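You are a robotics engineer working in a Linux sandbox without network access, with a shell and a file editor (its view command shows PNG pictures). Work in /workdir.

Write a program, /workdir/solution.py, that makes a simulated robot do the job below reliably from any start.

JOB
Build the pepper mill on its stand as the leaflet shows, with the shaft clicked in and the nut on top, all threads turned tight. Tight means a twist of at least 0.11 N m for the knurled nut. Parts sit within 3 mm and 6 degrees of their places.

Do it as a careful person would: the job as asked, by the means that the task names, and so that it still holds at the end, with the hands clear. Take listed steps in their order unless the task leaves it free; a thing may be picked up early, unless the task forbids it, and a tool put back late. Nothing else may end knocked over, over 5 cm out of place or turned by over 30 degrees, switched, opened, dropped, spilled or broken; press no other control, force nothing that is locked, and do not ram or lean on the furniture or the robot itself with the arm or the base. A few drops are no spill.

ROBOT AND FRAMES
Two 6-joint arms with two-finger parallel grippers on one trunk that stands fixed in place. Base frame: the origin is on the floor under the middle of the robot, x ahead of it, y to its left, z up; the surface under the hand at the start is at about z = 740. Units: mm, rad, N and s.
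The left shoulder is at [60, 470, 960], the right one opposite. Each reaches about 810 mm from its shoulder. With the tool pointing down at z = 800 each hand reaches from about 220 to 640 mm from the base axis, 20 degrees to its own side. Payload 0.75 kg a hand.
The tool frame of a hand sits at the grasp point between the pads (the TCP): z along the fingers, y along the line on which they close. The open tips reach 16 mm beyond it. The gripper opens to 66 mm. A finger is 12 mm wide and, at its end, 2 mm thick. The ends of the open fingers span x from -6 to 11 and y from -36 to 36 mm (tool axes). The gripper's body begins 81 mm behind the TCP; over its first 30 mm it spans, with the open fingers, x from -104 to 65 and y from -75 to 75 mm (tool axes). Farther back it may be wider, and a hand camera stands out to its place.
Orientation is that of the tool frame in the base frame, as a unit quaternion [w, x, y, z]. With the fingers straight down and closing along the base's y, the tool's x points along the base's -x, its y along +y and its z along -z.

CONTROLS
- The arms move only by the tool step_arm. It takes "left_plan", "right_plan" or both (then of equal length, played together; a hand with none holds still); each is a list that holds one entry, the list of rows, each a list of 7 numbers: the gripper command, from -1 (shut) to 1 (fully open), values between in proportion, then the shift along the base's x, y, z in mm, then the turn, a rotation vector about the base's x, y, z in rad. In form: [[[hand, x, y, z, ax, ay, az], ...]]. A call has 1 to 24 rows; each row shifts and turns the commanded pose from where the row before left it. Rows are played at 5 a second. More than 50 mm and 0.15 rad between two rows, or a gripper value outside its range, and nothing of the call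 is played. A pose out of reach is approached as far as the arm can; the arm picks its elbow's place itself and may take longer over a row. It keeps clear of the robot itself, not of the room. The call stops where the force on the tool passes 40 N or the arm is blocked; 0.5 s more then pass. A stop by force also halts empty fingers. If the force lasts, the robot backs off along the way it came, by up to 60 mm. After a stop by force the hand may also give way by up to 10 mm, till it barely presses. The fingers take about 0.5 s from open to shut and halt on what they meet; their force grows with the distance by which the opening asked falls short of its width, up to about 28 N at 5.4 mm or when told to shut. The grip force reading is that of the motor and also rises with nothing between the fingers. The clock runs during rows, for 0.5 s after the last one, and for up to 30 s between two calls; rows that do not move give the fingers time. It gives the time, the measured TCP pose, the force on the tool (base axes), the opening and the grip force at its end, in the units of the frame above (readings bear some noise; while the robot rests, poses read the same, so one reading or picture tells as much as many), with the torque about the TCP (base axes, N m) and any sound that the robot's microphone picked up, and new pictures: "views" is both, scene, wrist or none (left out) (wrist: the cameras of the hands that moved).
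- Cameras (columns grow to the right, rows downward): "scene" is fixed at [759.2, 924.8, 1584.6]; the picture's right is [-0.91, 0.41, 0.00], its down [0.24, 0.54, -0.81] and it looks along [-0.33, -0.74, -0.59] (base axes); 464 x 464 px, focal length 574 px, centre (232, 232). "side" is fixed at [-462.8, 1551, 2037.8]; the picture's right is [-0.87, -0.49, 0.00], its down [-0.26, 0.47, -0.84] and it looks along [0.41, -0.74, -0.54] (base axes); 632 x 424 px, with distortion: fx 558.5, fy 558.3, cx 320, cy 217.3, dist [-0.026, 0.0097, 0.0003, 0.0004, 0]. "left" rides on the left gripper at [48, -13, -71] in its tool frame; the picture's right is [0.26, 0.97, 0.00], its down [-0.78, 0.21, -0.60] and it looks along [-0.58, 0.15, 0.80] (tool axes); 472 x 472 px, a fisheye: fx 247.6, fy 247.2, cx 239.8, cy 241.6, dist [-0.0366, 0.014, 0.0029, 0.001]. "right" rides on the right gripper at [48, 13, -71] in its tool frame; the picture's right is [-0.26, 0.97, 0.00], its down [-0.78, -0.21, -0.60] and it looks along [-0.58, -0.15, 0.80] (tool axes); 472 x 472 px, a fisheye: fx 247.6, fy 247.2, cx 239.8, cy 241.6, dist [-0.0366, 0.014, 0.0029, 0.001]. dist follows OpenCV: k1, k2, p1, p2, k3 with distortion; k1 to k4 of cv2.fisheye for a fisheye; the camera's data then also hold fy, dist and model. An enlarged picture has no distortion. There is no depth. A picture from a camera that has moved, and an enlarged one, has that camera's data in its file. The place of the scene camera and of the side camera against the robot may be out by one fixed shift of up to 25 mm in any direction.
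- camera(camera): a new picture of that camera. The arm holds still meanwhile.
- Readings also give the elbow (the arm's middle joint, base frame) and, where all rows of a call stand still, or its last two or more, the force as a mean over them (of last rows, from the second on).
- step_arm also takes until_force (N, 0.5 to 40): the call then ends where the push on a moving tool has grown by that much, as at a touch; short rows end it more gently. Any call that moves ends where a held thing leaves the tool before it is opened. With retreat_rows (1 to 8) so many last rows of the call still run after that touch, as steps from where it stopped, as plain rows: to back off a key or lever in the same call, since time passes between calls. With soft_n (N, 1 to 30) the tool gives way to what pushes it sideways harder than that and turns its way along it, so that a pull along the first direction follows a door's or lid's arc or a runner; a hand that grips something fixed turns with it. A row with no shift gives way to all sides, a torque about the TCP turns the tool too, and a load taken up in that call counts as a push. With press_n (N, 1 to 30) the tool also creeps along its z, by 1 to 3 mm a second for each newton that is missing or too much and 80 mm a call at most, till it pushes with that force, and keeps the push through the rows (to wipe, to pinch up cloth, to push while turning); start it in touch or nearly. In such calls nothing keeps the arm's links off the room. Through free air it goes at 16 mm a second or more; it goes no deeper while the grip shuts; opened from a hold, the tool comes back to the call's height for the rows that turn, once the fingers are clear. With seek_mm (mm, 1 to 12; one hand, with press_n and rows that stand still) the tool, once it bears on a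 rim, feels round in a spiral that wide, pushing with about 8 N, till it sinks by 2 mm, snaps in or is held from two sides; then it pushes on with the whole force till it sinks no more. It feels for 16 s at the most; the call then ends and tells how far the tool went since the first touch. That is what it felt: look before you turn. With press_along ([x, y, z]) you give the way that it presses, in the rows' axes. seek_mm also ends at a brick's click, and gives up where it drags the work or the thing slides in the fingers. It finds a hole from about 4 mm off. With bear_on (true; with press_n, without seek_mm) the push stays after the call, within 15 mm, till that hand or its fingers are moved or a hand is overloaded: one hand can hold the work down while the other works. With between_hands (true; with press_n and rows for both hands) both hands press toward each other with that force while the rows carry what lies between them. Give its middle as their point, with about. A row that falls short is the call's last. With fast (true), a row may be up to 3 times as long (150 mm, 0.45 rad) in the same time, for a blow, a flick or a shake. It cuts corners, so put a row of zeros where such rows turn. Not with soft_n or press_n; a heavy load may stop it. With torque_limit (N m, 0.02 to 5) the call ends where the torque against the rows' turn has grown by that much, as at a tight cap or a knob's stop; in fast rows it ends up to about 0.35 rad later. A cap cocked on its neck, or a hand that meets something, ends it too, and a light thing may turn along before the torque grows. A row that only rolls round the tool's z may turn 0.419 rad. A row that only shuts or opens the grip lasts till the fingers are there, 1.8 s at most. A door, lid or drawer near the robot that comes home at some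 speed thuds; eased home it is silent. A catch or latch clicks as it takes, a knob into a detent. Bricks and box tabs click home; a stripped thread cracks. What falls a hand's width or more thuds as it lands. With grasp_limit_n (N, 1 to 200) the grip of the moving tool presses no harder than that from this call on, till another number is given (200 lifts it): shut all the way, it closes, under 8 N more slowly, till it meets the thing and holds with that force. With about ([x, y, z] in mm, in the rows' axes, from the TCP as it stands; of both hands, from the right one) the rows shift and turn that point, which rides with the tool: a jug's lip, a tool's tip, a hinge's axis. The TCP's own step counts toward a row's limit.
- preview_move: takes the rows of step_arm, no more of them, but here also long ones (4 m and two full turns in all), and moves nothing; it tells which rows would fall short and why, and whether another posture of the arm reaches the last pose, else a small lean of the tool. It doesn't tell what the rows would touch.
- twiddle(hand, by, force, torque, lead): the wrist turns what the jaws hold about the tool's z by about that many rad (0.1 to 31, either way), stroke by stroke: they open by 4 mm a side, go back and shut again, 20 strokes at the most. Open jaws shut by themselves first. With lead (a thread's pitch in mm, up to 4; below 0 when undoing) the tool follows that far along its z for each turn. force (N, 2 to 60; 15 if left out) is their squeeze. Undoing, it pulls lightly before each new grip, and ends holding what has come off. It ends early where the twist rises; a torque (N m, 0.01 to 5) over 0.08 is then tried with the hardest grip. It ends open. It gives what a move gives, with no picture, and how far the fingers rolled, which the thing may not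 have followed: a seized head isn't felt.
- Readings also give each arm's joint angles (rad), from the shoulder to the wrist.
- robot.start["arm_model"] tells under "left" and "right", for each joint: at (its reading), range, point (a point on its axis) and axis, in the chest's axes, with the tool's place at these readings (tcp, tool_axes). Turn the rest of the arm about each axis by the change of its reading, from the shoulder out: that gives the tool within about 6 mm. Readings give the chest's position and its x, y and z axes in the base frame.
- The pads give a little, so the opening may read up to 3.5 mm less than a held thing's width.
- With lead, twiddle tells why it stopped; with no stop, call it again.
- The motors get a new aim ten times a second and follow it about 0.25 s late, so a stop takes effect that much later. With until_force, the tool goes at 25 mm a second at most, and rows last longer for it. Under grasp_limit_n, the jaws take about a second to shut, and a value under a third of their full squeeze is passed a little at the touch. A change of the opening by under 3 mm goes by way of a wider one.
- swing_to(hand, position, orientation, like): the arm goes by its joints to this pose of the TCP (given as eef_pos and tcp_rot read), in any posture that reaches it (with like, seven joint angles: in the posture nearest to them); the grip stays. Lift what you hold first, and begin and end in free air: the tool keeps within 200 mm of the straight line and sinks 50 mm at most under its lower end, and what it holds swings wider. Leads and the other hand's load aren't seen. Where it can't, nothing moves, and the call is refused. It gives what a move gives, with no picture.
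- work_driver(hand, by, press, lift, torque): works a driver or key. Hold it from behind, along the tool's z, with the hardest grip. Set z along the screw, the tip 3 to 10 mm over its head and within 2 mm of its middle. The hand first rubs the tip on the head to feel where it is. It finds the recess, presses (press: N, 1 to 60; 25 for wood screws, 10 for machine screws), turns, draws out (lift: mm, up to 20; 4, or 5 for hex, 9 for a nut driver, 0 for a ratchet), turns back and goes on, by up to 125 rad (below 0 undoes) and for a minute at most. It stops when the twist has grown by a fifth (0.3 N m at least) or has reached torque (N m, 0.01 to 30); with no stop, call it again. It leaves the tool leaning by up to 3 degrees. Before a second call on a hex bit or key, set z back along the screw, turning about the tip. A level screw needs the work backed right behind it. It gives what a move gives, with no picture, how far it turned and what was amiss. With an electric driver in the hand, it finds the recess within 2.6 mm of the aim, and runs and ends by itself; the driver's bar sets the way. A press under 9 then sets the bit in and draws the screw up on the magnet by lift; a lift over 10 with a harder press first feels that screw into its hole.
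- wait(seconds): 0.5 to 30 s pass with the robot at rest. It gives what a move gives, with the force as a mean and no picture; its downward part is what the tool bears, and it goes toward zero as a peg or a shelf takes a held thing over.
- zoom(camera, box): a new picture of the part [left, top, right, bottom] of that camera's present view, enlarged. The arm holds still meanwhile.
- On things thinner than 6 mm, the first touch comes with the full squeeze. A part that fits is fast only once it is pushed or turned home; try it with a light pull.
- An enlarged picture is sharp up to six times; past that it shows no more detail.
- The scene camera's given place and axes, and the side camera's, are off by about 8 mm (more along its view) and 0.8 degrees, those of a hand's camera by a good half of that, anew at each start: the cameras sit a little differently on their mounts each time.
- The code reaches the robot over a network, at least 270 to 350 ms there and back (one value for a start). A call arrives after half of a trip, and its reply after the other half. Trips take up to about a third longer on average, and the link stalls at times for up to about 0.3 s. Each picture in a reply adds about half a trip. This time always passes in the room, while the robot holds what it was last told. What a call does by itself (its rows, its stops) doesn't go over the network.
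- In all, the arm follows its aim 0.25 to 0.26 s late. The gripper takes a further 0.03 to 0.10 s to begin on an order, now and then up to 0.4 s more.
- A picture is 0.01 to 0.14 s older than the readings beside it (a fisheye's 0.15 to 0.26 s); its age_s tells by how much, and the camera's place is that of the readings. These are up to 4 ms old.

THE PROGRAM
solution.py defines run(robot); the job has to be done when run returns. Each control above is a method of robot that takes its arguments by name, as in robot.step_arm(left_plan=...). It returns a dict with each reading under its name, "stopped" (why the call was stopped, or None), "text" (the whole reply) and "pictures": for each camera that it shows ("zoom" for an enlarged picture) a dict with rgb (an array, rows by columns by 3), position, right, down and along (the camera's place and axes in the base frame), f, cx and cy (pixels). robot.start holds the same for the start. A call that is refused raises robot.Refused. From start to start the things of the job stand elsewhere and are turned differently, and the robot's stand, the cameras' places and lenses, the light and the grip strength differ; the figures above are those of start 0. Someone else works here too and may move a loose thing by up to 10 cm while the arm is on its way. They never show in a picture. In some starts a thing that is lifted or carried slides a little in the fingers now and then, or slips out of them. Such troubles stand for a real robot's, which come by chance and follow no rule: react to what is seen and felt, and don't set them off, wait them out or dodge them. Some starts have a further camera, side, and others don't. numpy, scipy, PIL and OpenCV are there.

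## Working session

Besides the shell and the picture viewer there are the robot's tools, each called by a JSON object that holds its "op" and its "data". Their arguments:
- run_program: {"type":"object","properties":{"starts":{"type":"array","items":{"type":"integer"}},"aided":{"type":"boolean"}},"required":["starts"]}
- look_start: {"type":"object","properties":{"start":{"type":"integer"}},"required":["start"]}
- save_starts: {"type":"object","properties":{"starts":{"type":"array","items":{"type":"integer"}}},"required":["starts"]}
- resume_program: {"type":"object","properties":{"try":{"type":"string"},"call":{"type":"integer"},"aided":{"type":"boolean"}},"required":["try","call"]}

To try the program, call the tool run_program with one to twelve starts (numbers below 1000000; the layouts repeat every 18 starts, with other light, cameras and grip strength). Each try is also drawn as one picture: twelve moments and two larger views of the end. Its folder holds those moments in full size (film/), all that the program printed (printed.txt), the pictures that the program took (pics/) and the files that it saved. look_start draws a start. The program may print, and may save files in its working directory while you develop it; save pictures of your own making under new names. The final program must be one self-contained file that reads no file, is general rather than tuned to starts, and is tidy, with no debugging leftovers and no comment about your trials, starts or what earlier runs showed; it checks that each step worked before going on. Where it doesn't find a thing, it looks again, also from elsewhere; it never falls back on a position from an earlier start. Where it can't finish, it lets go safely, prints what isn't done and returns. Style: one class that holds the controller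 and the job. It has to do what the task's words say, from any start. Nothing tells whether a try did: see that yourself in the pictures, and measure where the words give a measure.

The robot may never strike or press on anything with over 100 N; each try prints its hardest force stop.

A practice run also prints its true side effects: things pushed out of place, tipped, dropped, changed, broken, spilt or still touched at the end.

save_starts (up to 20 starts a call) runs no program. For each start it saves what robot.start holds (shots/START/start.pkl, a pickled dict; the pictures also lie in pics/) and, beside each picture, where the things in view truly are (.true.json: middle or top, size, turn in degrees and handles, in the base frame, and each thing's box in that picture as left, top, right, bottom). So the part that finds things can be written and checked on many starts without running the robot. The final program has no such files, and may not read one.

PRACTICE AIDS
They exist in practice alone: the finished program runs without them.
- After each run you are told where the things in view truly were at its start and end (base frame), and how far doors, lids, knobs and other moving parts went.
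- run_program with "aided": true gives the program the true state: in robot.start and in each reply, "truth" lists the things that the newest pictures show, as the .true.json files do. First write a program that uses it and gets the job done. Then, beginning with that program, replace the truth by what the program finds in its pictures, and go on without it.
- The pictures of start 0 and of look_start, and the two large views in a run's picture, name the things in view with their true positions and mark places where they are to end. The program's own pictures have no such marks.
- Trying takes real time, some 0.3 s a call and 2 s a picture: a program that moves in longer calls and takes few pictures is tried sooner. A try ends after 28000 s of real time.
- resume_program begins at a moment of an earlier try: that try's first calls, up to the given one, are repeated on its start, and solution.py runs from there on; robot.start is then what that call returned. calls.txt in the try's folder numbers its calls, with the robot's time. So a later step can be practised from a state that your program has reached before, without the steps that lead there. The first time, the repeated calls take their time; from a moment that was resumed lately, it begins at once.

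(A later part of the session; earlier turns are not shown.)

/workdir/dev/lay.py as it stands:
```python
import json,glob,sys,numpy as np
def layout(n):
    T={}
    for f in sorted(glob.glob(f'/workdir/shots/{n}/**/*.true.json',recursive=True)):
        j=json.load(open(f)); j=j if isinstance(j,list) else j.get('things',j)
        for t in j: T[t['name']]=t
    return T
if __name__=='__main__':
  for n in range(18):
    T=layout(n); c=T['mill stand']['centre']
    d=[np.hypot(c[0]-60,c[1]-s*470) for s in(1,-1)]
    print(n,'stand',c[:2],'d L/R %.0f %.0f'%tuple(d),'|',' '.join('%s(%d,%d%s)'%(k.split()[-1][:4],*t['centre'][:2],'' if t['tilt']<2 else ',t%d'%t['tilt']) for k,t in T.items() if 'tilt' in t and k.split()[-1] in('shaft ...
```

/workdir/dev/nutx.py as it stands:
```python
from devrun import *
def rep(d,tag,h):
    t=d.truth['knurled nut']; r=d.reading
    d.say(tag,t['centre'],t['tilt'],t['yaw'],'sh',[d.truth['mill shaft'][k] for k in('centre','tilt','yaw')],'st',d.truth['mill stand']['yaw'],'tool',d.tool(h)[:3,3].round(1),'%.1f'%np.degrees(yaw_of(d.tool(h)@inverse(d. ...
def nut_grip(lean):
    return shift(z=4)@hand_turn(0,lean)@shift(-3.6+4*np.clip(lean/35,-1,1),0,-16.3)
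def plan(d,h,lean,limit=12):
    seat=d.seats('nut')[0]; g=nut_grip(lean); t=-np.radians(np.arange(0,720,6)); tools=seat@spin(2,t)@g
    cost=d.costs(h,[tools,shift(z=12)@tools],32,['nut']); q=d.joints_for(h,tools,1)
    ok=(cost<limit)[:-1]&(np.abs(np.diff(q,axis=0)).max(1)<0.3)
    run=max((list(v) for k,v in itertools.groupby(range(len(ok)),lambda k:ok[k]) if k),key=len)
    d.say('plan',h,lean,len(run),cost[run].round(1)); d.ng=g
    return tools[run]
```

```bash
cd /workdir; cat solution.py; cat dev/t_nut.py; cat dev/lg; python3 dev/lay.py; ls runs; cat src/b_cal.py | head -60
```

```text
import sys; sys.path.insert(0,'/workdir/dev')
from nutx import *
def run(robot):
    d=Dev(robot,'/workdir/runs/026_start16/t2.ck'); d.stop_at=None; h='left'
    def job():
        T=shift(z=-1)@plan(d,h,-42,9); G=T[6]
        def unclick():
            d.set_jaws(h,32); d.line(h,shift(z=4)@G); d.settle(h,G,0.8,tries=2)
            if d.clicked:
                d.set_jaws(h,0); d.line(h,shift(2.5,0,1.5)@G,2,False); d.line(h,G,2,False); d.set_jaws(h,32); d.settle(h,G,0.8,tries=2)
            rep(d,'=== start clicked %s'%d.clicked,h)
        for k in range(3):
            unclick(); d.set_jaws(h,0); here=d.tool(h)
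            for depth in (2,4,6,9):
                d.line(h,shift(z=-depth)@here,2,False); rep(d,'A %d %s'%(depth,d.clicked),h)
                if d.clicked: break
            d.line(h,d.tool(h),free=False); d.set_jaws(h,32); rep(d,'A end %s'%d.clicked,h)
        for k in range(3):
            unclick()
            top=G@inverse(d.ng)@shift(z=18)@hand_turn(0,-42)@shift(-9.6,0,-16.3)
            d.line(h,shift(z=8)@top,7); d.set_jaws(h,0); d.settle(h,shift(z=4)@top,0.8,tries=2)
            for depth in (0,3,6,9):
                d.line(h,shift(z=-depth)@top,2,False); rep(d,'B %d %s'%(depth,d.clicked),h)
                if d.clicked: break
            d.line(h,shift(z=8)@top,3,False); rep(d,'B end %s'%d.clicked,h)
    d.guarded(job)
from devrun import *
from lay import layout
S=pickle.load(open('runs/021_start16/held_nut.ck','rb')); d=PepperMill.__new__(PepperMill); d.__dict__.update(S)
d.errors={h:np.zeros(17) for h in HANDS}; d.ground.levels[:]=TABLE; d.ground.boards=[]
W=grips_on('nut',True)
for n in range(18):
    c=layout(n)['mill stand']['centre']
    mv=shift(*(np.r_[c[:2],740]-d.places['stand'][:3,3])); d.places={k:mv@v for k,v in d.places.items()}
    seat=d.seats('nut')[0]; o='%2d %s '%(n,c[:2])
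    for h in HANDS:
        res={}
        for c0,g in W:
            lean=round(180-lean_of(g))*(1 if g[2,0]>=0 else -1)
            if lean not in (0,-12,-24,-34,-42,-46,-54,-62,-70): continue
            t=np.radians(np.arange(0,720,5)); tools=seat@spin(2,-t)@g
            cost=d.costs(h,[tools,shift(z=12)@tools],30,['nut']); q=d.joints_for(h,tools,1)
            ok=(cost<14)[:-1]&(np.abs(np.diff(q,axis=0)).max(1)<0.25)
            best=max((len(list(v)) for k,v in itertools.groupby(ok) if k),default=0)
            res[lean]=max(res.get(lean,0),best*5)
        o+=h[0]+str(list(res.values()))+' '
    print(o)
print(list(res))
#!/bin/bash
# lg run [pattern] : compact log
cut -c1-${W:-190} runs/$1/log.txt | sed -E 's/ +/ /g; s/\[ /[/g; s/ \]/]/g' | grep -E "${2:-.}"
0 stand [557.0, -150.0] d L/R 795 591 | ring(462,-639) spri(388,-18) foot(568,283,t13) band(322,145) wais(460,26) wind(353,288,t18) shou(589,14) bush(325,-235) plat(493,-422) head(308,-79) shaf(554,-305) nut(390,-253)
1 stand [379.0, -143.0] d L/R 691 457 | ring(319,-363,t39) spri(262,-175) foot(367,237) band(343,-21) wais(516,-133) wind(450,366,t18) shou(531,106,t16) bush(429,-393) plat(453,-285) head(558,246,t16) shaf(310,-464) nut(266,-358)
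2 stand [520.0, -49.0] d L/R 694 624 | ring(357,-31) spri(529,-185) foot(564,73) band(375,149,t15) wais(323,248) wind(491,388) shou(318,388) bush(398,-159) plat(618,-338) head(467,170) shaf(422,-556) nut(523,-227)
3 stand [510.0, 46.0] d L/R 618 685 | ring(372,19) spri(460,-447) foot(591,309) band(497,549) wais(313,132) wind(308,440) shou(491,173) bush(384,-407) plat(296,-243) head(410,252) shaf(329,-125) nut(534,-83)
4 stand [505.0, 27.0] d L/R 628 667 | ring(587,-222) spri(562,-403) foot(530,523,t16) band(310,152) wais(308,448) wind(595,434) shou(384,457) bush(367,-303) plat(508,-103) head(556,307,t22) shaf(586,-110) nut(469,-429)
5 stand [552.0, 4.0] d L/R 678 683 | ring(503,-308) spri(414,-404) foot(592,325) band(529,506) wais(332,85) wind(464,342) shou(323,342) bush(315,-131) plat(286,-208) head(320,247) shaf(483,-544,t96) nut(428,-162)
6 stand [582.0, -17.0] d L/R 714 691 | ring(587,-392) spri(500,-539) foot(493,304) band(314,369) wais(494,394) wind(330,186) shou(312,-3) bush(326,-505) plat(485,-310) head(587,308) shaf(498,-201) nut(308,-150)
7 stand [448.0, 75.0] d L/R 554 669 | ring(360,-72) spri(647,-283) foot(441,593) band(458,378) wais(557,240,t14) wind(633,549) shou(535,324) bush(637,-69) plat(589,-265) head(636,115) shaf(271,-139,t108) nut(628,-363)
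8 stand [359.0, -121.0] d L/R 662 460 | ring(559,-496) spri(265,-334) foot(523,293,t17) band(535,-12) wais(273,89) wind(342,281) shou(427,297) bush(460,-263,t31) plat(424,-374) head(505,173) shaf(387,-558) nut(539,-329,t180)
9 stand [356.0, -65.0] d L/R 611 502 | ring(317,-310) spri(427,-538) foot(501,439) band(306,141) wais(389,98,t19) wind(594,165) shou(589,299) bush(563,-151) plat(465,-201) head(593,56) shaf(587,-365) nut(392,30)
10 stand [363.0, 36.0] d L/R 529 590 | ring(484,-244) spri(326,-331) foot(559,448,t17) band(470,497) wais(521,-29) wind(320,303) shou(382,551) bush(579,-209) plat(320,-383) head(341,396,t13) shaf(327,-205) nut(402,151)
11 stand [439.0, 19.0] d L/R 589 619 | ring(562,-156) spri(570,-394,t90) foot(396,491) band(602,300,t13) wais(594,-58) wind(597,408,t13) shou(319,215) bush(454,-489) plat(487,-256) head(319,374) shaf(479,-140) nut(405,-287)
12 stand [553.0, 77.0] d L/R 630 736 | ring(350,-31) spri(435,-22) foot(591,226) band(432,392) wais(344,110) wind(585,392) shou(465,251,t20) bush(494,-284) plat(300,-297) head(320,442) shaf(556,-404) nut(362,-253)
13 stand [581.0, -103.0] d L/R 774 637 | ring(390,-404) spri(317,-354) foot(365,232) band(316,-3) wais(596,297) wind(594,178,t17) shou(352,-156) bush(325,-539) plat(341,-235) head(469,225) shaf(592,-531) nut(587,-378,t180)
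14 stand [371.0, 41.0] d L/R 530 598 | ring(407,-401) spri(585,-379) foot(496,362) band(314,267) wais(437,165) wind(587,442) shou(586,270) bush(544,-157,t31) plat(459,-398) head(439,278) shaf(313,-209) nut(432,-131)
15 stand [464.0, 58.0] d L/R 577 665 | ring(304,-453) spri(405,-112) foot(567,421,t13) band(343,329,t13) wais(573,221) wind(471,498) shou(325,-84) bush(288,-211) plat(350,-195) head(310,206) shaf(426,-321) nut(399,-216)
16 stand [368.0, 14.0] d L/R 550 574 | ring(327,-141) spri(401,-143) foot(580,216) band(597,61) wais(593,-75) wind(488,400) shou(444,251) bush(572,-522) plat(513,-296,t42) head(324,233) shaf(316,-482) nut(439,-242)
17 stand [471.0, 14.0] d L/R 614 635 | ring(567,-453) spri(519,-267) foot(390,506) band(314,13) wais(540,140,t13) wind(330,341) shou(392,235) bush(324,-414) plat(576,-214) head(522,269) shaf(334,-148) nut(460,108)
002_start13
003_start9
004_start9
005_start5
005_start9
006_start9
008_start0
008_start1
008_start11
008_start13
008_start14
008_start16
008_start2
008_start4
008_start5
008_start7
008_start8
008_start9
009_start9
010_start9
011_start9
012_start9
013_start0
013_start1
013_start11
013_start16
013_start5
013_start7
013_start8
013_start9
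014_start1
014_start11
014_start16
014_start7
014_start8
014_start9
015_start0
015_start9
016_start0
017_start16
017_start9
018_start9
019_start16
019_start9
020_start9
021_start0
021_start16
021_start8
021_start9
022_start16
023_start16
024_start16
025_start16
026_start16
027_start16
# ------------------------------------------------------------------ self-calibration

# An arm's errors: six joint zeros, the bend of five joints under load, the camera's mount.
ERROR_SPREAD = np.r_[np.radians([1, 1, 1, 3, 3, 3]), np.radians([0.05, 0.05, 0.1, 0.1, 0.1]),
                     4, 4, 4, np.radians([0.5, 0.5, 0.5])]


def true_joints(hand, q, errors):
    return q + errors[:6] + loads(hand, q) * np.r_[0, errors[6:11]]


def true_camera(view, errors):
    """Where a hand's camera was for this view, given the errors of its arm."""
    hand, q = view["hand"], view["q"]
    tool = forward(hand, true_joints(hand, q, errors))
    return tool @ nudged(inverse(forward(hand, q)) @ view["read"], errors[11:])


def feature_tracks(views):
    """Rows of (view, point, ray in the camera's axes) for spots that several views show."""
    sift, matcher = cv2.SIFT_create(900, contrastThreshold=0.012), cv2.BFMatcher()
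    rays, marks = [], []
    for view in views:
        spots, mark = sift.detectAndCompute(cv2.cvtColor(view["rgb"], cv2.COLOR_RGB2GRAY), view["free"])
        rays.append(bearings(view, np.array([s.pt for s in spots]) - 0.25))
        marks.append(np.sqrt(mark / mark.sum(1, keepdims=True)))
    group = {}

    def root(key):
        while group.setdefault(key, key) != key:
            key = group[key]
        return key

    for i, j in itertools.combinations(range(len(views)), 2):
        first, second = views[i]["read"], views[j]["read"]
        pairs = np.array([(a.queryIdx, a.trainIdx) for a, b in matcher.knnMatch(marks[i], marks[j], 2)
                          if a.distance < 0.8 * b.distance], int).reshape(-1, 2)
        a, b = rays[i][pairs[:, 0]], rays[j][pairs[:, 1]]
        normal = unit(np.cross(second[:3, 3] - first[:3, 3], a @ first[:3, :3].T))
        near = np.abs((normal * (b @ second[:3, :3].T)).sum(1)) < 0.2
        if near.sum() < 14:
            continue
        a, b = a[near], b[near]
        good = cv2.findEssentialMat(a[:, :2] / a[:, 2:], b[:, :2] / b[:, 2:], np.eye(3),
                                    cv2.USAC_DEFAULT, 0.999, 0.003)[1]
        if good is not None and good.sum() >= 12:
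            for u, v in pairs[near][good[:, 0] > 0]:
                group[root((i, u))] = root((j, v))
    tracks = {}
    for key in list(group):
        tracks.setdefault(root(key), []).append(key)
    tracks = [t for t in tracks.values() if len({i for i, _ in t}) == len(t)]
    return np.array([(i, n, *rays[i][u]) for n, t in enumerate(tracks) for i, u in t]).reshape(-1, 5)


def adjust_arms(views, tracks):
    """Bundle adjustment for both arms' errors.

    Gives the errors, their covariance, the points seen and how many of them fit each view.
    """
```

```bash
cd /workdir; ls /tmp/spr.pkl; time python3 dev/t_coil2.py; dev/lg 022_start16 | cut -c1-260 | tail -40
```

```text
/tmp/spr.pkl
0 0 0.27 (0.25 0.29) [ 5.   2.6 -0.9] 0 | 0.10 (0.10 0.10) [ 5.8  1.  -7.1] 88 | edge 0.26 0.30 [ 5.1  2.9 -3. ]
1 0 0.28 (0.32 0.24) [ 5.   2.6 -0.2] 0 | 0.12 (0.10 0.15) [ 4.2  2.2 -1.8] 92 | edge 0.28 0.26 [ 5.2  2.9 -2.6]
2 90 0.04 (0.08 0.02) [ 0.6 -3.  17.5] 6 | 0.44 (0.43 0.46) [7.8 2.6 1.9] 90 | edge 0.14 0.18 [ 0.8 -7.2  6.8]
3 90 0.03 (0.05 0.02) [ 3.4  1.4 -1.9] 6 | 0.45 (0.44 0.47) [7.  1.4 3.2] 93 | edge 0.15 0.20 [ 2.9 -6.5  6.1]
4 90 0.04 (0.08 0.02) [ 4.6 -1.8 12.1] 6 | 0.45 (0.42 0.47) [7.  1.  3.9] 93 | edge 0.14 0.14 [ 1.7 -5.2  2.7]
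5 0 0.25 (0.28 0.23) [ 1.4 -0.2 -2.2] 0 | 0.10 (0.09 0.11) [-1.8 -4.2  2.2] 88 | edge 0.22 0.25 [ 2.3  0.7 -2.6]
6 0 0.10 (0.28 0.04) [ 1.8 -1.4 -0.2] 3 | 0.08 (0.08 0.08) [ 5.8 -0.2  7.6] 90 | edge 0.26 0.19 [ 2.5 -2.1 -2.8]
7 0 0.08 (0.18 0.03) [5.8 1.  5.1] 6 | 0.09 (0.08 0.09) [ 5.4 -2.6 -3.8] 90 | edge 0.25 0.18 [ 5.2 -0.2 -4. ]
8 0 0.08 (0.20 0.03) [-2.2  1.8 -0.9] 0 | 0.08 (0.10 0.07) [-0.2  3.8 -1.1] 88 | edge 0.30 0.24 [-2.   0.8 -4.2]
9 90 0.02 (0.03 0.02) [1.  3.  3.5] 6 | 0.44 (0.46 0.43) [3.  1.  3.9] 86 | edge 0.08 0.14 [-3.3 -6.4 -0.7]
10 0 0.09 (0.21 0.04) [ 1.8 -0.2 -5.5] 3 | 0.08 (0.11 0.06) [ 2.2 -1.   1.6] 84 | edge 0.28 0.25 [ 2.7 -0.  -3.6]
11 0 0.13 (0.29 0.06) [ 0.6  6.2 -1.5] 3 | 0.08 (0.10 0.07) [-1.   5.4 -0.4] 86 | edge 0.28 0.26 [ 1.3  7.  -1.7]
12 0 0.09 (0.22 0.04) [ 3.  -2.2  0.5] 3 | 0.08 (0.10 0.06) [ 0.6 -1.4  0.2] 84 | edge 0.30 0.25 [ 3.5 -1.8 -0.9]
13 0 0.10 (0.26 0.04) [ 1.4 -1.   0.5] 3 | 0.07 (0.07 0.08) [ 3.  -2.6  2.2] 94 | edge 0.26 0.22 [ 2.6 -1.8 -3. ]
[590 966s] [2.3 inf 2.3 2. 1.9 1.9 1.9 2.2 9.2 inf inf inf inf inf inf inf inf inf inf inf inf inf inf inf inf inf 5.9 2.2 2. 1.9 1.9 2.]
[590 966s] 0 7
[596 975s] sight score 0.25 [1.6 0.2 1.1 -0. -0. -0.1] right v [0, 1]
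[597 975s] in hand nut e[2.5 -1.4 0.2] lean 0.7/0 score 0.28 [-0.5 -0.1 0.9 0.1 0.2 0.1] right v [2]
[599 980s] above nut [-0.2 -0.3 14.2 0.1 0. 0.1] F [1.5, 1.2, 4.0] o 20.6 true [1. 0. 14.] tilt 1 yaw -46.0
[599 980s] {'name': 'knurled nut', 'centre': [369.0, 15.0, 984.0], 'size': [22.0, 22.0, 18.0], 'yaw': -46.0, 'tilt': 1, 'foot_top_z': [975.0, 993.0]}
[599 980s] above [369.0, 15.0, 984.0] 1 -46.0 shaft [[368.0, 15.0, 862.0], 0, 93.0] head [368.0, 15.0, 938.0] tool [366.6 8.6 995.3] F [1.5, 1.2, 4.0] M [-0.16, 0.15, -0.12] 20.6 32.7
[599 980s] CHECKPOINT above real 20 cpu 1
[600 981s] low 11 nut [-0.7 -0.2 9.5 -0.1 -0.1 0.1] F [-0.3, -0.6, 3.6] o 20.6 true [1. 0. 10.] tilt 1 yaw -45.0
[600 981s] [369.0, 15.0, 980.0] 1 -45.0 shaft [[368.0, 15.0, 862.0], 0, 93.0] head [368.0, 15.0, 938.0] tool [366.2 8.8 990.6] F [-0.3, -0.6, 3.6] M [-0.3, 0.11, -0.12] 20.6 32.5
[601 982s] low 9 nut [-0.3 -0.1 8.1 -0.2 0.2 0.1] F [-5.0, -8.6, -0.9] o 20.6 true [1. 0. 8.] tilt 1 yaw -45.0
[601 982s] [369.0, 15.0, 978.0] 1 -45.0 shaft [[368.0, 15.0, 862.0], 0, 93.0] head [368.0, 15.0, 938.0] tool [366.6 9. 989.2] F [-5.0, -8.6, -0.9] M [-0.1, -0.04, -0.05] 20.6 33.2
[602 984s] step_arm ['heard: pop']
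[602 984s] low 7 nut [0.8 -0.1 8.4 0. -0. 0.] F [2.9, 5.0, 4.3] o 20.6 true [2. 0. 8.] tilt 1 yaw -46.0
[602 984s] [370.0, 15.0, 978.0] 1 -46.0 shaft [[369.0, 15.0, 862.0], 0, 93.0] head [369.0, 16.0, 938.0] tool [367.7 8.9 989.4] F [2.9, 5.0, 4.3] M [-0.23, 0.16, -0.12] 20.6 33.0
[603 985s] low 5 nut [-0. 0.7 4.5 -0.2 -0. 0.] F [0.2, 0.4, 4.7] o 20.6 true [1. 0. 4.] tilt 0 yaw -46.0
[603 985s] [369.0, 15.0, 974.0] 0 -46.0 shaft [[369.0, 15.0, 862.0], 0, 92.0] head [369.0, 16.0, 938.0] tool [366.8 9.8 985.6] F [0.2, 0.4, 4.7] M [-0.23, 0.24, -0.15] 20.6 32.7
[603 985s] CHECKPOINT touch real 35 cpu 2
[604 987s] turn nut [-0.8 -0.1 4. -0.1 0.1 -11.1] F [-4.0, -10.9, -2.5] o 20.6 true [1. 0. 4.] tilt 0 yaw -57.0
[604 987s] [369.0, 15.0, 974.0] 0 -57.0 shaft [[369.0, 15.0, 862.0], 0, 91.0] head [368.0, 16.0, 937.0] tool [365.3 9.8 985.1] F [-4.0, -10.9, -2.5] M [0.29, 0.09, 0.12] 20.6 33.5
[605 989s] turn nut [-0.5 -0. 4.1 -0. 0.2 -22.3] F [-4.1, -11.9, -2.5] o 20.6 true [1. -1. 4.] tilt 0 yaw -68.0
[605 989s] [369.0, 14.0, 974.0] 0 -68.0 shaft [[369.0, 15.0, 862.0], 0, 91.0] head [369.0, 15.0, 937.0] tool [364.9 10.8 985.1] F [-4.1, -11.9, -2.5] M [0.19, 0.04, 0.17] 20.6 32.5
[606 991s] turn nut [-0.6 0.5 4. -0.1 0.1 -33.7] F [-4.3, -12.3, -3.4] o 20.6 true [1. 0. 4.] tilt 0 yaw -80.0
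[606 991s] [369.0, 15.0, 974.0] 0 -80.0 shaft [[369.0, 15.0, 862.0], 0, 91.0] head [369.0, 16.0, 937.0] tool [364.5 12.5 985.1] F [-4.3, -12.3, -3.4] M [0.21, 0.02, 0.16] 20.6 32.8
[607 992s] turn nut [-0.9 0.6 4. -0. -0.1 -44.7] F [-3.8, -15.0, -2.3] o 20.6 true [1. 0. 4.] tilt 0 yaw -91.0
[607 992s] [369.0, 15.0, 974.0] 0 -91.0 shaft [[369.0, 15.0, 862.0], 0, 91.0] head [368.0, 15.0, 937.0] tool [363.9 13.8 985.] F [-3.8, -15.0, -2.3] M [0.13, 0.08, 0.16] 20.6 33.3
[608 994s] turn nut [-0.6 0.6 4.3 -0.1 0. -56.2] F [-4.1, -16.2, -3.6] o 20.6 true [0. -1. 4.] tilt 0 yaw -102.0
[608 994s] [368.0, 14.0, 974.0] 0 -102.0 shaft [[369.0, 14.0, 862.0], 0, 91.0] head [368.0, 15.0, 937.0] tool [364.3 15. 985.4] F [-4.1, -16.2, -3.6] M [0.23, -0.14, 0.2] 20.6 32.7
[609 996s] turn nut [-0.7 0.3 4.5 0.1 0.1 -67.4] F [-5.1, -18.9, -4.4] o 20.6 true [0. -1. 4.] tilt 0 yaw -113.0
[609 996s] [368.0, 14.0, 974.0] 0 -113.0 shaft [[368.0, 14.0, 862.0], 0, 91.0] head [368.0, 15.0, 938.0] tool [364.4 15.8 985.6] F [-5.1, -18.9, -4.4] M [0.21, -0.12, 0.23] 20.6 32.3
[609 996s] CHECKPOINT turned real 84 cpu 2
[610 998s] pull 12 nut [-0.9 1.1 4.4 -0.3 0.3 -67.6] F [-5.3, -16.8, -8.0] o 20.6 true [0. -1. 4.] tilt 0 yaw -114.0
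[610 998s] [368.0, 14.0, 974.0] 0 -114.0 shaft [[368.0, 14.0, 862.0], 0, 91.0] head [368.0, 15.0, 937.0] tool [364.3 16.7 985.5] F [-5.3, -16.8, -8.0] M [0.3, -0.29, 0.2] 20.6 32.5
[611 1001s] pull 15 nut [-0.9 1.1 7.9 -0.2 0.3 -67.5] F [4.6, 14.8, -4.1] o 20.6 true [0. -1. 8.] tilt 0 yaw -113.0
[611 1001s] [368.0, 14.0, 978.0] 0 -113.0 shaft [[368.0, 14.0, 866.0], 0, 91.0] head [368.0, 15.0, 941.0] tool [364.4 16.7 989.] F [4.6, 14.8, -4.1] M [0.12, -0.12, 0.08] 20.6 33.2
[612 1004s] pull 18 nut [-1.9 0.7 17.3 -0.2 0.6 -67.7] F [-6.4, -21.1, -8.6] o 20.6 true [-1. -1. 17.] tilt 0 yaw -114.0
[612 1004s] [367.0, 14.0, 987.0] 0 -114.0 shaft [[367.0, 14.0, 875.0], 0, 90.0] head [367.0, 14.0, 950.0] tool [363.4 16.2 998.5] F [-6.4, -21.1, -8.6] M [0.23, -0.03, 0.22] 20.6 33.0
[613 1006s] pull 11 nut [-0.8 0.1 14.2 0. 0.2 -67.5] F [4.1, 18.4, 2.1] o 20.6 true [0. -2. 14.] tilt 0 yaw -114.0
[613 1006s] [368.0, 13.0, 984.0] 0 -114.0 shaft [[368.0, 13.0, 872.0], 0, 90.0] head [368.0, 14.0, 947.0] tool [364.4 15.7 995.3] F [4.1, 18.4, 2.1] M [-0.25, 0.08, -0.21] 20.6 33.1
[614 1006s] real 124 cpu 2 mem 156
real	0m8.814s
user	0m13.849s
sys	0m0.313s
```

```bash
cd /workdir; W=400 dev/lg 024_start16 | sed -E 's/sh \[\[[^]]*\], //; s/st -?[0-9.]+ //' | cut -c1-170 | sed -n '1,30p;85,150p'
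```

```text
[612 1001s] let go [369.0, 15.0, 974.0] 0 -113.0 0, 91.0] tool [336. 26.9 1015.9] -155.5 F [-5.1, -19.3, -5.0] M [0.19, -0.01, 0.22] 31.8 0.0
[615 1006s] plan left -42 30 [5.2 3.5 3.1 2.9 2.9 2.8 2.8 2.8 2.8 2.8 2.9 2.9 3. 3.1 3.2 3.2 3.2 3. 2.9 2.9 2.8 2.8 2.8 2.8 2.8 2.9 2.9 3. 3.3 4.4]
[621 1015s] CHECKPOINT near real 19 cpu 1
[624 1018s] at [369.0, 15.0, 974.0] 0 -113.0 0, 91.0] tool [366.8 9.9 984.9] -147.9 F [9.1, -24.4, 2.3] M [0.24, 0.02, 0.16] 31.8 0.1
[625 1020s] shut [369.0, 15.0, 974.0] 0 -113.0 0, 91.0] tool [366.6 10.5 985.9] -148.0 F [8.8, -24.2, 2.5] M [0.28, -0.05, 0.22] 20.6 32.7
[627 1028s] turned None [370.0, 16.0, 974.0] 1 74.0 1, 90.0] tool [375.9 16.6 986.1] 38.2 F [-11.3, 9.6, -0.1] M [-0.17, -0.1, 0.22] 20.6 32.9
[628 1029s] open [368.0, 15.0, 974.0] 0 74.0 0, 90.0] tool [375.8 16.6 985.9] 37.9 F [-6.5, 5.7, -0.6] M [-0.2, -0.07, 0.17] 31.8 0.0
[628 1029s] CHECKPOINT s0 real 63 cpu 1
[632 1040s] at [368.0, 15.0, 974.0] 0 74.0 0, 90.0] tool [366.4 10.6 985.3] -147.4 F [-1.6, 5.9, 1.8] M [0.12, -0.05, 0.06] 31.8 0.0
[633 1041s] shut [368.0, 15.0, 974.0] 0 74.0 0, 90.0] tool [366.4 10.5 985.1] -147.4 F [-2.8, 8.2, 0.9] M [0.03, 0.11, 0.03] 20.6 33.3
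[635 1050s] turned None [370.0, 16.0, 973.0] 1 -99.0 1, 90.0] tool [375.8 17.2 985.1] 38.2 F [-15.7, 13.9, -6.1] M [-0.28, -0.21, 0.18] 20.3 33.4
[636 1051s] open [368.0, 15.0, 973.0] 0 -99.0 0, 90.0] tool [375.7 16.8 984.4] 38.1 F [9.9, -6.5, 3.1] M [0.09, 0.18, -0.16] 32.5 0.0
[636 1051s] CHECKPOINT s1 real 113 cpu 1
[638 1059s] at [368.0, 15.0, 973.0] 0 -99.0 0, 90.0] tool [366.4 11.2 986.2] -148.2 F [-7.8, 21.1, -4.2] M [-0.15, -0.05, -0.17] 32.5 0.0
[639 1061s] shut [368.0, 15.0, 973.0] 0 -99.0 0, 90.0] tool [366.6 10.8 986.6] -147.7 F [-8.4, 20.9, -0.4] M [-0.21, -0.05, -0.22] 20.6 33.0
[641 1072s] turned None [369.0, 15.0, 973.0] 0 86.0 0, 90.0] tool [374.7 16. 986.3] 38.2 F [-14.9, 13.2, -0.3] M [-0.15, -0.17, 0.18] 20.6 33.0
[642 1074s] open [368.0, 15.0, 973.0] 0 86.0 0, 90.0] tool [374.6 16.1 986.2] 37.8 F [-7.8, 6.8, -1.8] M [-0.2, -0.09, 0.2] 32.5 0.0
[642 1074s] CHECKPOINT s2 real 176 cpu 1
[644 1081s] at [368.0, 15.0, 973.0] 0 86.0 0, 90.0] tool [366.2 10.7 986.3] -148.0 F [-8.2, 19.5, -4.4] M [-0.16, 0.03, -0.15] 32.5 0.1
[645 1083s] shut [368.0, 15.0, 973.0] 0 86.0 0, 90.0] tool [366.5 10.6 986.5] -147.4 F [-7.1, 21.1, 0.3] M [-0.22, -0.03, -0.15] 20.6 33.7
[647 1092s] turned None [369.0, 15.0, 973.0] 0 -90.0 0, 90.0] tool [374.8 16.1 986.7] 38.2 F [-16.1, 13.9, -0.3] M [-0.17, -0.1, 0.21] 20.6 33.3
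[648 1094s] open [368.0, 15.0, 972.0] 0 -90.0 0, 90.0] tool [374.9 16. 986.3] 37.6 F [-17.4, 14.4, -4.0] M [-0.2, -0.15, 0.19] 31.5 0.0
[648 1094s] CHECKPOINT s3 real 228 cpu 1
[650 1102s] at [368.0, 15.0, 972.0] 0 -90.0 0, 90.0] tool [366.5 10.2 987.3] -148.1 F [-6.9, 20.3, -5.4] M [-0.19, 0.04, -0.15] 31.5 0.1
[651 1103s] shut [369.0, 15.0, 972.0] 0 -90.0 0, 90.0] tool [366.7 10.2 987.3] -147.8 F [-3.7, 6.0, 1.4] M [0.05, 0.17, -0.06] 20.6 32.8
[653 1114s] turned None [369.0, 16.0, 972.0] 0 96.0 0, 90.0] tool [375. 16.8 987.3] 38.4 F [-15.5, 12.6, 0.0] M [-0.15, -0.15, 0.16] 20.6 33.4
[654 1116s] open [368.0, 15.0, 972.0] 0 96.0 0, 90.0] tool [375. 16.8 986.1] 38.1 F [-16.2, 14.5, -5.1] M [-0.23, -0.12, 0.24] 31.8 0.0
[654 1116s] CHECKPOINT s4 real 293 cpu 1
[656 1124s] at [368.0, 15.0, 972.0] 0 96.0 0, 90.0] tool [366.7 10.9 987.6] -147.8 F [-7.1, 20.6, -3.7] M [-0.15, 0.02, -0.18] 31.8 0.1
[657 1125s] step_arm ['heard: snap']
[714 1312s] turned None [368.0, 15.0, 970.0] 0 -89.0 0, 93.0] tool [374.7 17.1 999.5] 38.7 F [-15.6, 13.0, -5.0] M [-0.11, -0.04, 0.16] 0.0 25.6
[715 1313s] open [368.0, 15.0, 970.0] 0 -89.0 0, 93.0] tool [374.6 17.2 1000.] 38.4 F [-16.4, 13.6, -5.4] M [-0.19, -0.09, 0.2] 31.8 0.1
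[715 1313s] CHECKPOINT s13 real 732 cpu 1
[718 1321s] real 739 cpu 1 mem 115
```

```bash
cd /workdir; W=400 dev/lg 026_start16 | sed -E 's/sh \[\[[^]]*\], //; s/st -?[0-9.]+ //' | cut -c1-170 | head -70; cat runs/026_start16/solution.py 2>/dev/null | head -40; ls runs/026_start16
```

```text
[693 1251s] plan left -42 30 [5.2 3.5 3.1 2.9 2.9 2.8 2.8 2.8 2.8 2.8 2.9 2.9 3. 3.1 3.2 3.2 3.2 3. 2.9 2.9 2.8 2.8 2.8 2.8 2.8 2.9 2.9 3. 3.3 4.4]
[696 1260s] at [368.0, 15.0, 970.0] 0 125.0 0, 89.0] tool [366.2 10.1 981.1] -147.7 F [-7.1, 18.9, -2.8] M [-0.22, -0.03, -0.18] 31.8 0.1
[697 1261s] shut [369.0, 15.0, 970.0] 0 125.0 0, 89.0] tool [366.2 9.9 981.1] -147.7 F [-5.5, 14.4, -0.1] M [-0.09, 0.02, -0.1] 20.6 33.4
[698 1263s] 5 lag 0 [368.0, 15.0, 970.0] 0 95.0 0, 89.0] tool [365.1 13.3 981.1] -177.5 F [5.9, -16.9, 1.7] M [0.09, 0.01, 0.2] 20.6 33.2
[699 1266s] 10 lag 0 [368.0, 16.0, 970.0] 0 65.0 0, 90.0] tool [365.7 16.4 980.9] 152.3 F [5.8, -13.4, -0.7] M [0.23, 0.04, 0.18] 20.6 32.8
[700 1268s] 15 lag 1 [368.0, 16.0, 970.0] 0 36.0 0, 90.0] tool [367.5 18.5 981.1] 122.2 F [6.7, -11.2, 0.5] M [0.29, 0.17, 0.07] 20.6 33.2
[701 1270s] step_arm ['heard: snap']
[701 1270s] 20 lag 2 [368.0, 15.0, 970.0] 0 7.0 0, 90.0] tool [370.1 18.2 980.9] 91.7 F [-9.1, 7.8, -0.9] M [-0.08, -0.39, 0.13] 20.6 33.3
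[702 1271s] step_arm ['heard: pop']
[702 1271s] 21 lag 2 [368.0, 15.0, 969.0] 0 1.0 0, 89.0] tool [370.5 18.9 981.2] 86.2 F [-8.8, 7.4, 0.2] M [-0.14, -0.25, 0.19] 20.6 33.2
[703 1272s] 22 lag 2 [368.0, 16.0, 969.0] 0 -5.0 0, 89.0] tool [371.1 19.1 981.] 79.8 F [-8.5, 8.2, 0.4] M [-0.05, -0.3, 0.17] 20.6 32.9
[704 1273s] 23 lag 2 [368.0, 15.0, 969.0] 0 -11.0 0, 90.0] tool [372. 18.4 981.1] 74.1 F [-9.6, 6.9, -0.4] M [0.02, -0.21, 0.21] 20.6 33.2
[705 1274s] 24 lag 2 [368.0, 16.0, 969.0] 0 -17.0 0, 89.0] tool [372.4 18.7 981.1] 68.0 F [-11.0, 7.3, -0.2] M [-0.12, -0.21, 0.23] 20.6 33.2
[706 1275s] 25 lag 3 [368.0, 15.0, 969.0] 0 -22.0 0, 90.0] tool [372.7 18.4 981.1] 62.0 F [-12.0, 8.2, 0.3] M [-0.09, -0.2, 0.22] 20.6 32.9
[707 1276s] 26 lag 3 [368.0, 15.0, 969.0] 0 -28.0 0, 89.0] tool [373.7 17.8 980.9] 56.1 F [-12.2, 8.9, -0.8] M [-0.14, -0.19, 0.23] 20.6 33.4
[708 1278s] 27 lag 3 [369.0, 15.0, 969.0] 0 -34.0 0, 89.0] tool [374.5 17.6 981.] 49.9 F [-11.4, 7.3, -0.1] M [-0.05, -0.08, 0.25] 20.6 32.5
[709 1279s] 28 lag 4 [368.0, 15.0, 969.0] 0 -39.0 0, 89.0] tool [374.3 17.3 980.9] 44.2 F [-14.0, 10.3, 0.1] M [-0.21, -0.1, 0.25] 20.6 33.1
[710 1280s] 29 lag 6 [369.0, 15.0, 969.0] 0 -43.0 0, 89.0] tool [375.3 17.1 980.8] 38.0 F [-15.6, 12.8, -0.8] M [-0.25, -0.11, 0.28] 20.6 32.9
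[711 1282s] open [368.0, 15.0, 969.0] 0 -43.0 0, 89.0] tool [375.2 17.2 978.1] 37.8 F [-17.1, 14.6, -4.4] M [-0.19, -0.15, 0.19] 31.5 0.1
[711 1282s] CHECKPOINT t0 real 142 cpu 1
[716 1293s] at [368.0, 15.0, 969.0] 0 -43.0 0, 89.0] tool [365.6 12. 981.2] -147.6 F [8.3, -22.6, 2.2] M [-0.23, 0.01, -0.22] 31.5 0.0
[717 1294s] shut [368.0, 17.0, 970.0] 1 -43.0 1, 90.0] tool [365.9 12.5 981.3] -147.4 F [8.1, -20.7, 0.2] M [-0.07, -0.21, -0.01] 20.3 33.1
[718 1295s] 1 lag 0 [369.0, 16.0, 969.0] 0 -49.0 0, 89.0] tool [366.5 12.3 981.1] -153.5 F [7.0, -20.4, 2.3] M [0.33, 0.02, 0.29] 20.3 33.1
[719 1296s] step_arm ['heard: snap']
[719 1296s] 2 lag 1 [368.0, 15.0, 969.0] 0 -54.0 0, 89.0] tool [365.8 11.8 981.1] -159.7 F [7.3, -20.2, 2.3] M [0.3, 0.15, 0.29] 20.3 33.0
[720 1298s] step_arm ['heard: pop']
[720 1298s] 3 lag 1 [368.0, 15.0, 969.0] 0 -60.0 0, 89.0] tool [365.7 12.2 981.2] -165.6 F [5.2, -18.4, 1.2] M [0.0, 0.07, 0.28] 20.3 32.6
[721 1299s] 4 lag 1 [368.0, 16.0, 969.0] 0 -66.0 0, 89.0] tool [365.7 13.1 980.8] -171.6 F [4.9, -17.6, 1.9] M [0.06, 0.13, 0.32] 20.3 32.8
[722 1300s] 5 lag 2 [368.0, 15.0, 969.0] 0 -71.0 0, 89.0] tool [365.4 13.5 980.8] -177.1 F [5.8, -15.8, 0.2] M [0.07, 0.17, 0.41] 20.3 33.4
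[723 1301s] 6 lag 2 [368.0, 16.0, 969.0] 0 -77.0 0, 89.0] tool [365.7 14.2 981.1] 176.5 F [4.8, -15.9, 1.2] M [0.23, -0.14, 0.36] 20.3 32.9
[724 1302s] 7 lag 3 [368.0, 16.0, 969.0] 0 -82.0 0, 89.0] tool [365.6 14.5 981.2] 171.0 F [5.2, -14.6, -1.0] M [0.17, -0.05, 0.41] 20.3 33.5
[725 1303s] 8 lag 4 [368.0, 16.0, 969.0] 0 -87.0 0, 89.0] tool [365.8 15.4 981.] 164.9 F [5.2, -14.7, -0.9] M [0.19, -0.04, 0.42] 20.6 32.9
[726 1304s] 9 lag 5 [368.0, 16.0, 969.0] 0 -92.0 0, 89.0] tool [365.9 16. 981.1] 159.0 F [5.4, -14.2, 0.2] M [0.21, 0.03, 0.45] 20.6 33.3
[727 1306s] 10 lag 7 [369.0, 16.0, 969.0] 0 -96.0 0, 89.0] tool [367.1 16.6 981.1] 152.9 F [4.8, -13.6, -0.1] M [0.26, 0.0, 0.42] 20.6 32.6
[728 1307s] 11 lag 13 [369.0, 16.0, 969.0] 0 -96.0 0, 89.0] tool [366.7 17.1 981.2] 146.7 F [5.2, -12.7, 0.0] M [0.26, -0.02, 0.33] 20.6 33.0
[729 1308s] 12 lag 19 [369.0, 16.0, 969.0] 0 -96.0 0, 89.0] tool [366.7 17.8 981.1] 140.4 F [5.3, -12.6, -0.3] M [0.29, 0.08, 0.28] 20.6 33.0
[730 1309s] 13 lag 25 [369.0, 15.0, 969.0] 0 -96.0 0, 89.0] tool [367. 17.3 981.3] 134.1 F [5.6, -11.3, -1.0] M [0.27, 0.08, 0.09] 20.6 32.5
[731 1310s] open [368.0, 15.0, 969.0] 0 -96.0 0, 89.0] tool [367.2 17.7 982.] 133.8 F [5.2, -8.3, -1.6] M [-0.11, 0.0, -0.02] 31.5 0.1
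[731 1310s] CHECKPOINT t1 real 265 cpu 1
[735 1317s] at [368.0, 15.0, 969.0] 0 -96.0 0, 89.0] tool [366.2 11.2 980.4] -148.0 F [8.3, -25.0, 2.7] M [0.24, 0.07, 0.17] 31.5 0.1
[736 1319s] shut [368.0, 16.0, 969.0] 0 -96.0 0, 89.0] tool [366.5 11.6 981.7] -147.9 F [0.0, 1.6, -0.7] M [-0.17, -0.24, -0.23] 20.6 33.1
[737 1320s] step_arm ['heard: snap']
[737 1320s] 1 lag 6 [368.0, 15.0, 969.0] 0 -96.0 0, 89.0] tool [367.6 12.1 981.5] -153.1 F [9.2, -20.6, 3.3] M [0.1, 0.15, 0.4] 20.6 32.5
[738 1321s] 2 lag 12 [368.0, 15.0, 969.0] 0 -96.0 0, 89.0] tool [367.2 12.1 981.4] -159.1 F [8.1, -19.3, 2.5] M [0.09, 0.15, 0.33] 20.6 33.2
[739 1322s] step_arm ['heard: pop']
[739 1322s] 3 lag 18 [368.0, 15.0, 969.0] 0 -96.0 0, 89.0] tool [366.2 11.7 981.6] -165.4 F [6.4, -18.2, 1.5] M [0.13, 0.08, 0.26] 20.6 33.0
[740 1323s] 4 lag 23 [369.0, 15.0, 969.0] 0 -97.0 0, 89.0] tool [365.9 12.8 981.5] -171.2 F [4.2, -17.4, 1.8] M [0.11, 0.15, 0.34] 20.6 32.7
[741 1325s] open [368.0, 15.0, 969.0] 0 -96.0 0, 89.0] tool [366.3 13.1 981.6] -172.1 F [3.5, -12.5, -0.4] M [0.02, 0.03, 0.04] 32.5 0.1
[741 1325s] CHECKPOINT t2 real 307 cpu 1
[742 1325s] real 309 cpu 1 mem 114
import sys; sys.path.insert(0,'/workdir/dev')
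from nutx import *
def run(robot):
    d=Dev(robot,'/workdir/runs/024_start16/s10.ck'); d.stop_at=None; h='left'
    play=d.play
    def job():
        T=plan(d,h,-42,9); z=-1.0
        for k in range(3):
            j=np.linalg.norm(T[:,:3,:3]-d.tool(h)[:3,:3],axis=(1,2)).argmin()
            if j>0: d.follow(h,shift(z=z)@T[:j][::-1])
            d.settle(h,shift(z=z)@T[0],0.8,tries=3); rep(d,'at',h)
            d.set_jaws(h,0); rep(d,'shut',h); y0=d.truth['knurled nut']['yaw']
            for j in range(1,len(T)):
                if k==0 and j<20 and j%5: continue
                st=d.follow(h,shift(z=z-2)@T[j-4:j+1] if k==0 and j<=20 else shift(z=z-2)@T[j:j+1],False)
                lag=np.degrees(wrap(np.radians(d.truth['knurled nut']['yaw']-y0+6*j)))
                rep(d,'%d lag %.0f'%(j,lag),h)
                if lag>20 or st: break
            d.set_jaws(h,32); rep(d,'open',h); d.checkpoint('t%d'%k)
        d.look(h,middle_of(SHAPES['nut'],d.places['nut']),25)
    d.guarded(job)
calls.txt
film
film.png
log.txt
pics
printed.txt
solution.py
t0.ck
t1.ck
t2.ck
views.pkl
```

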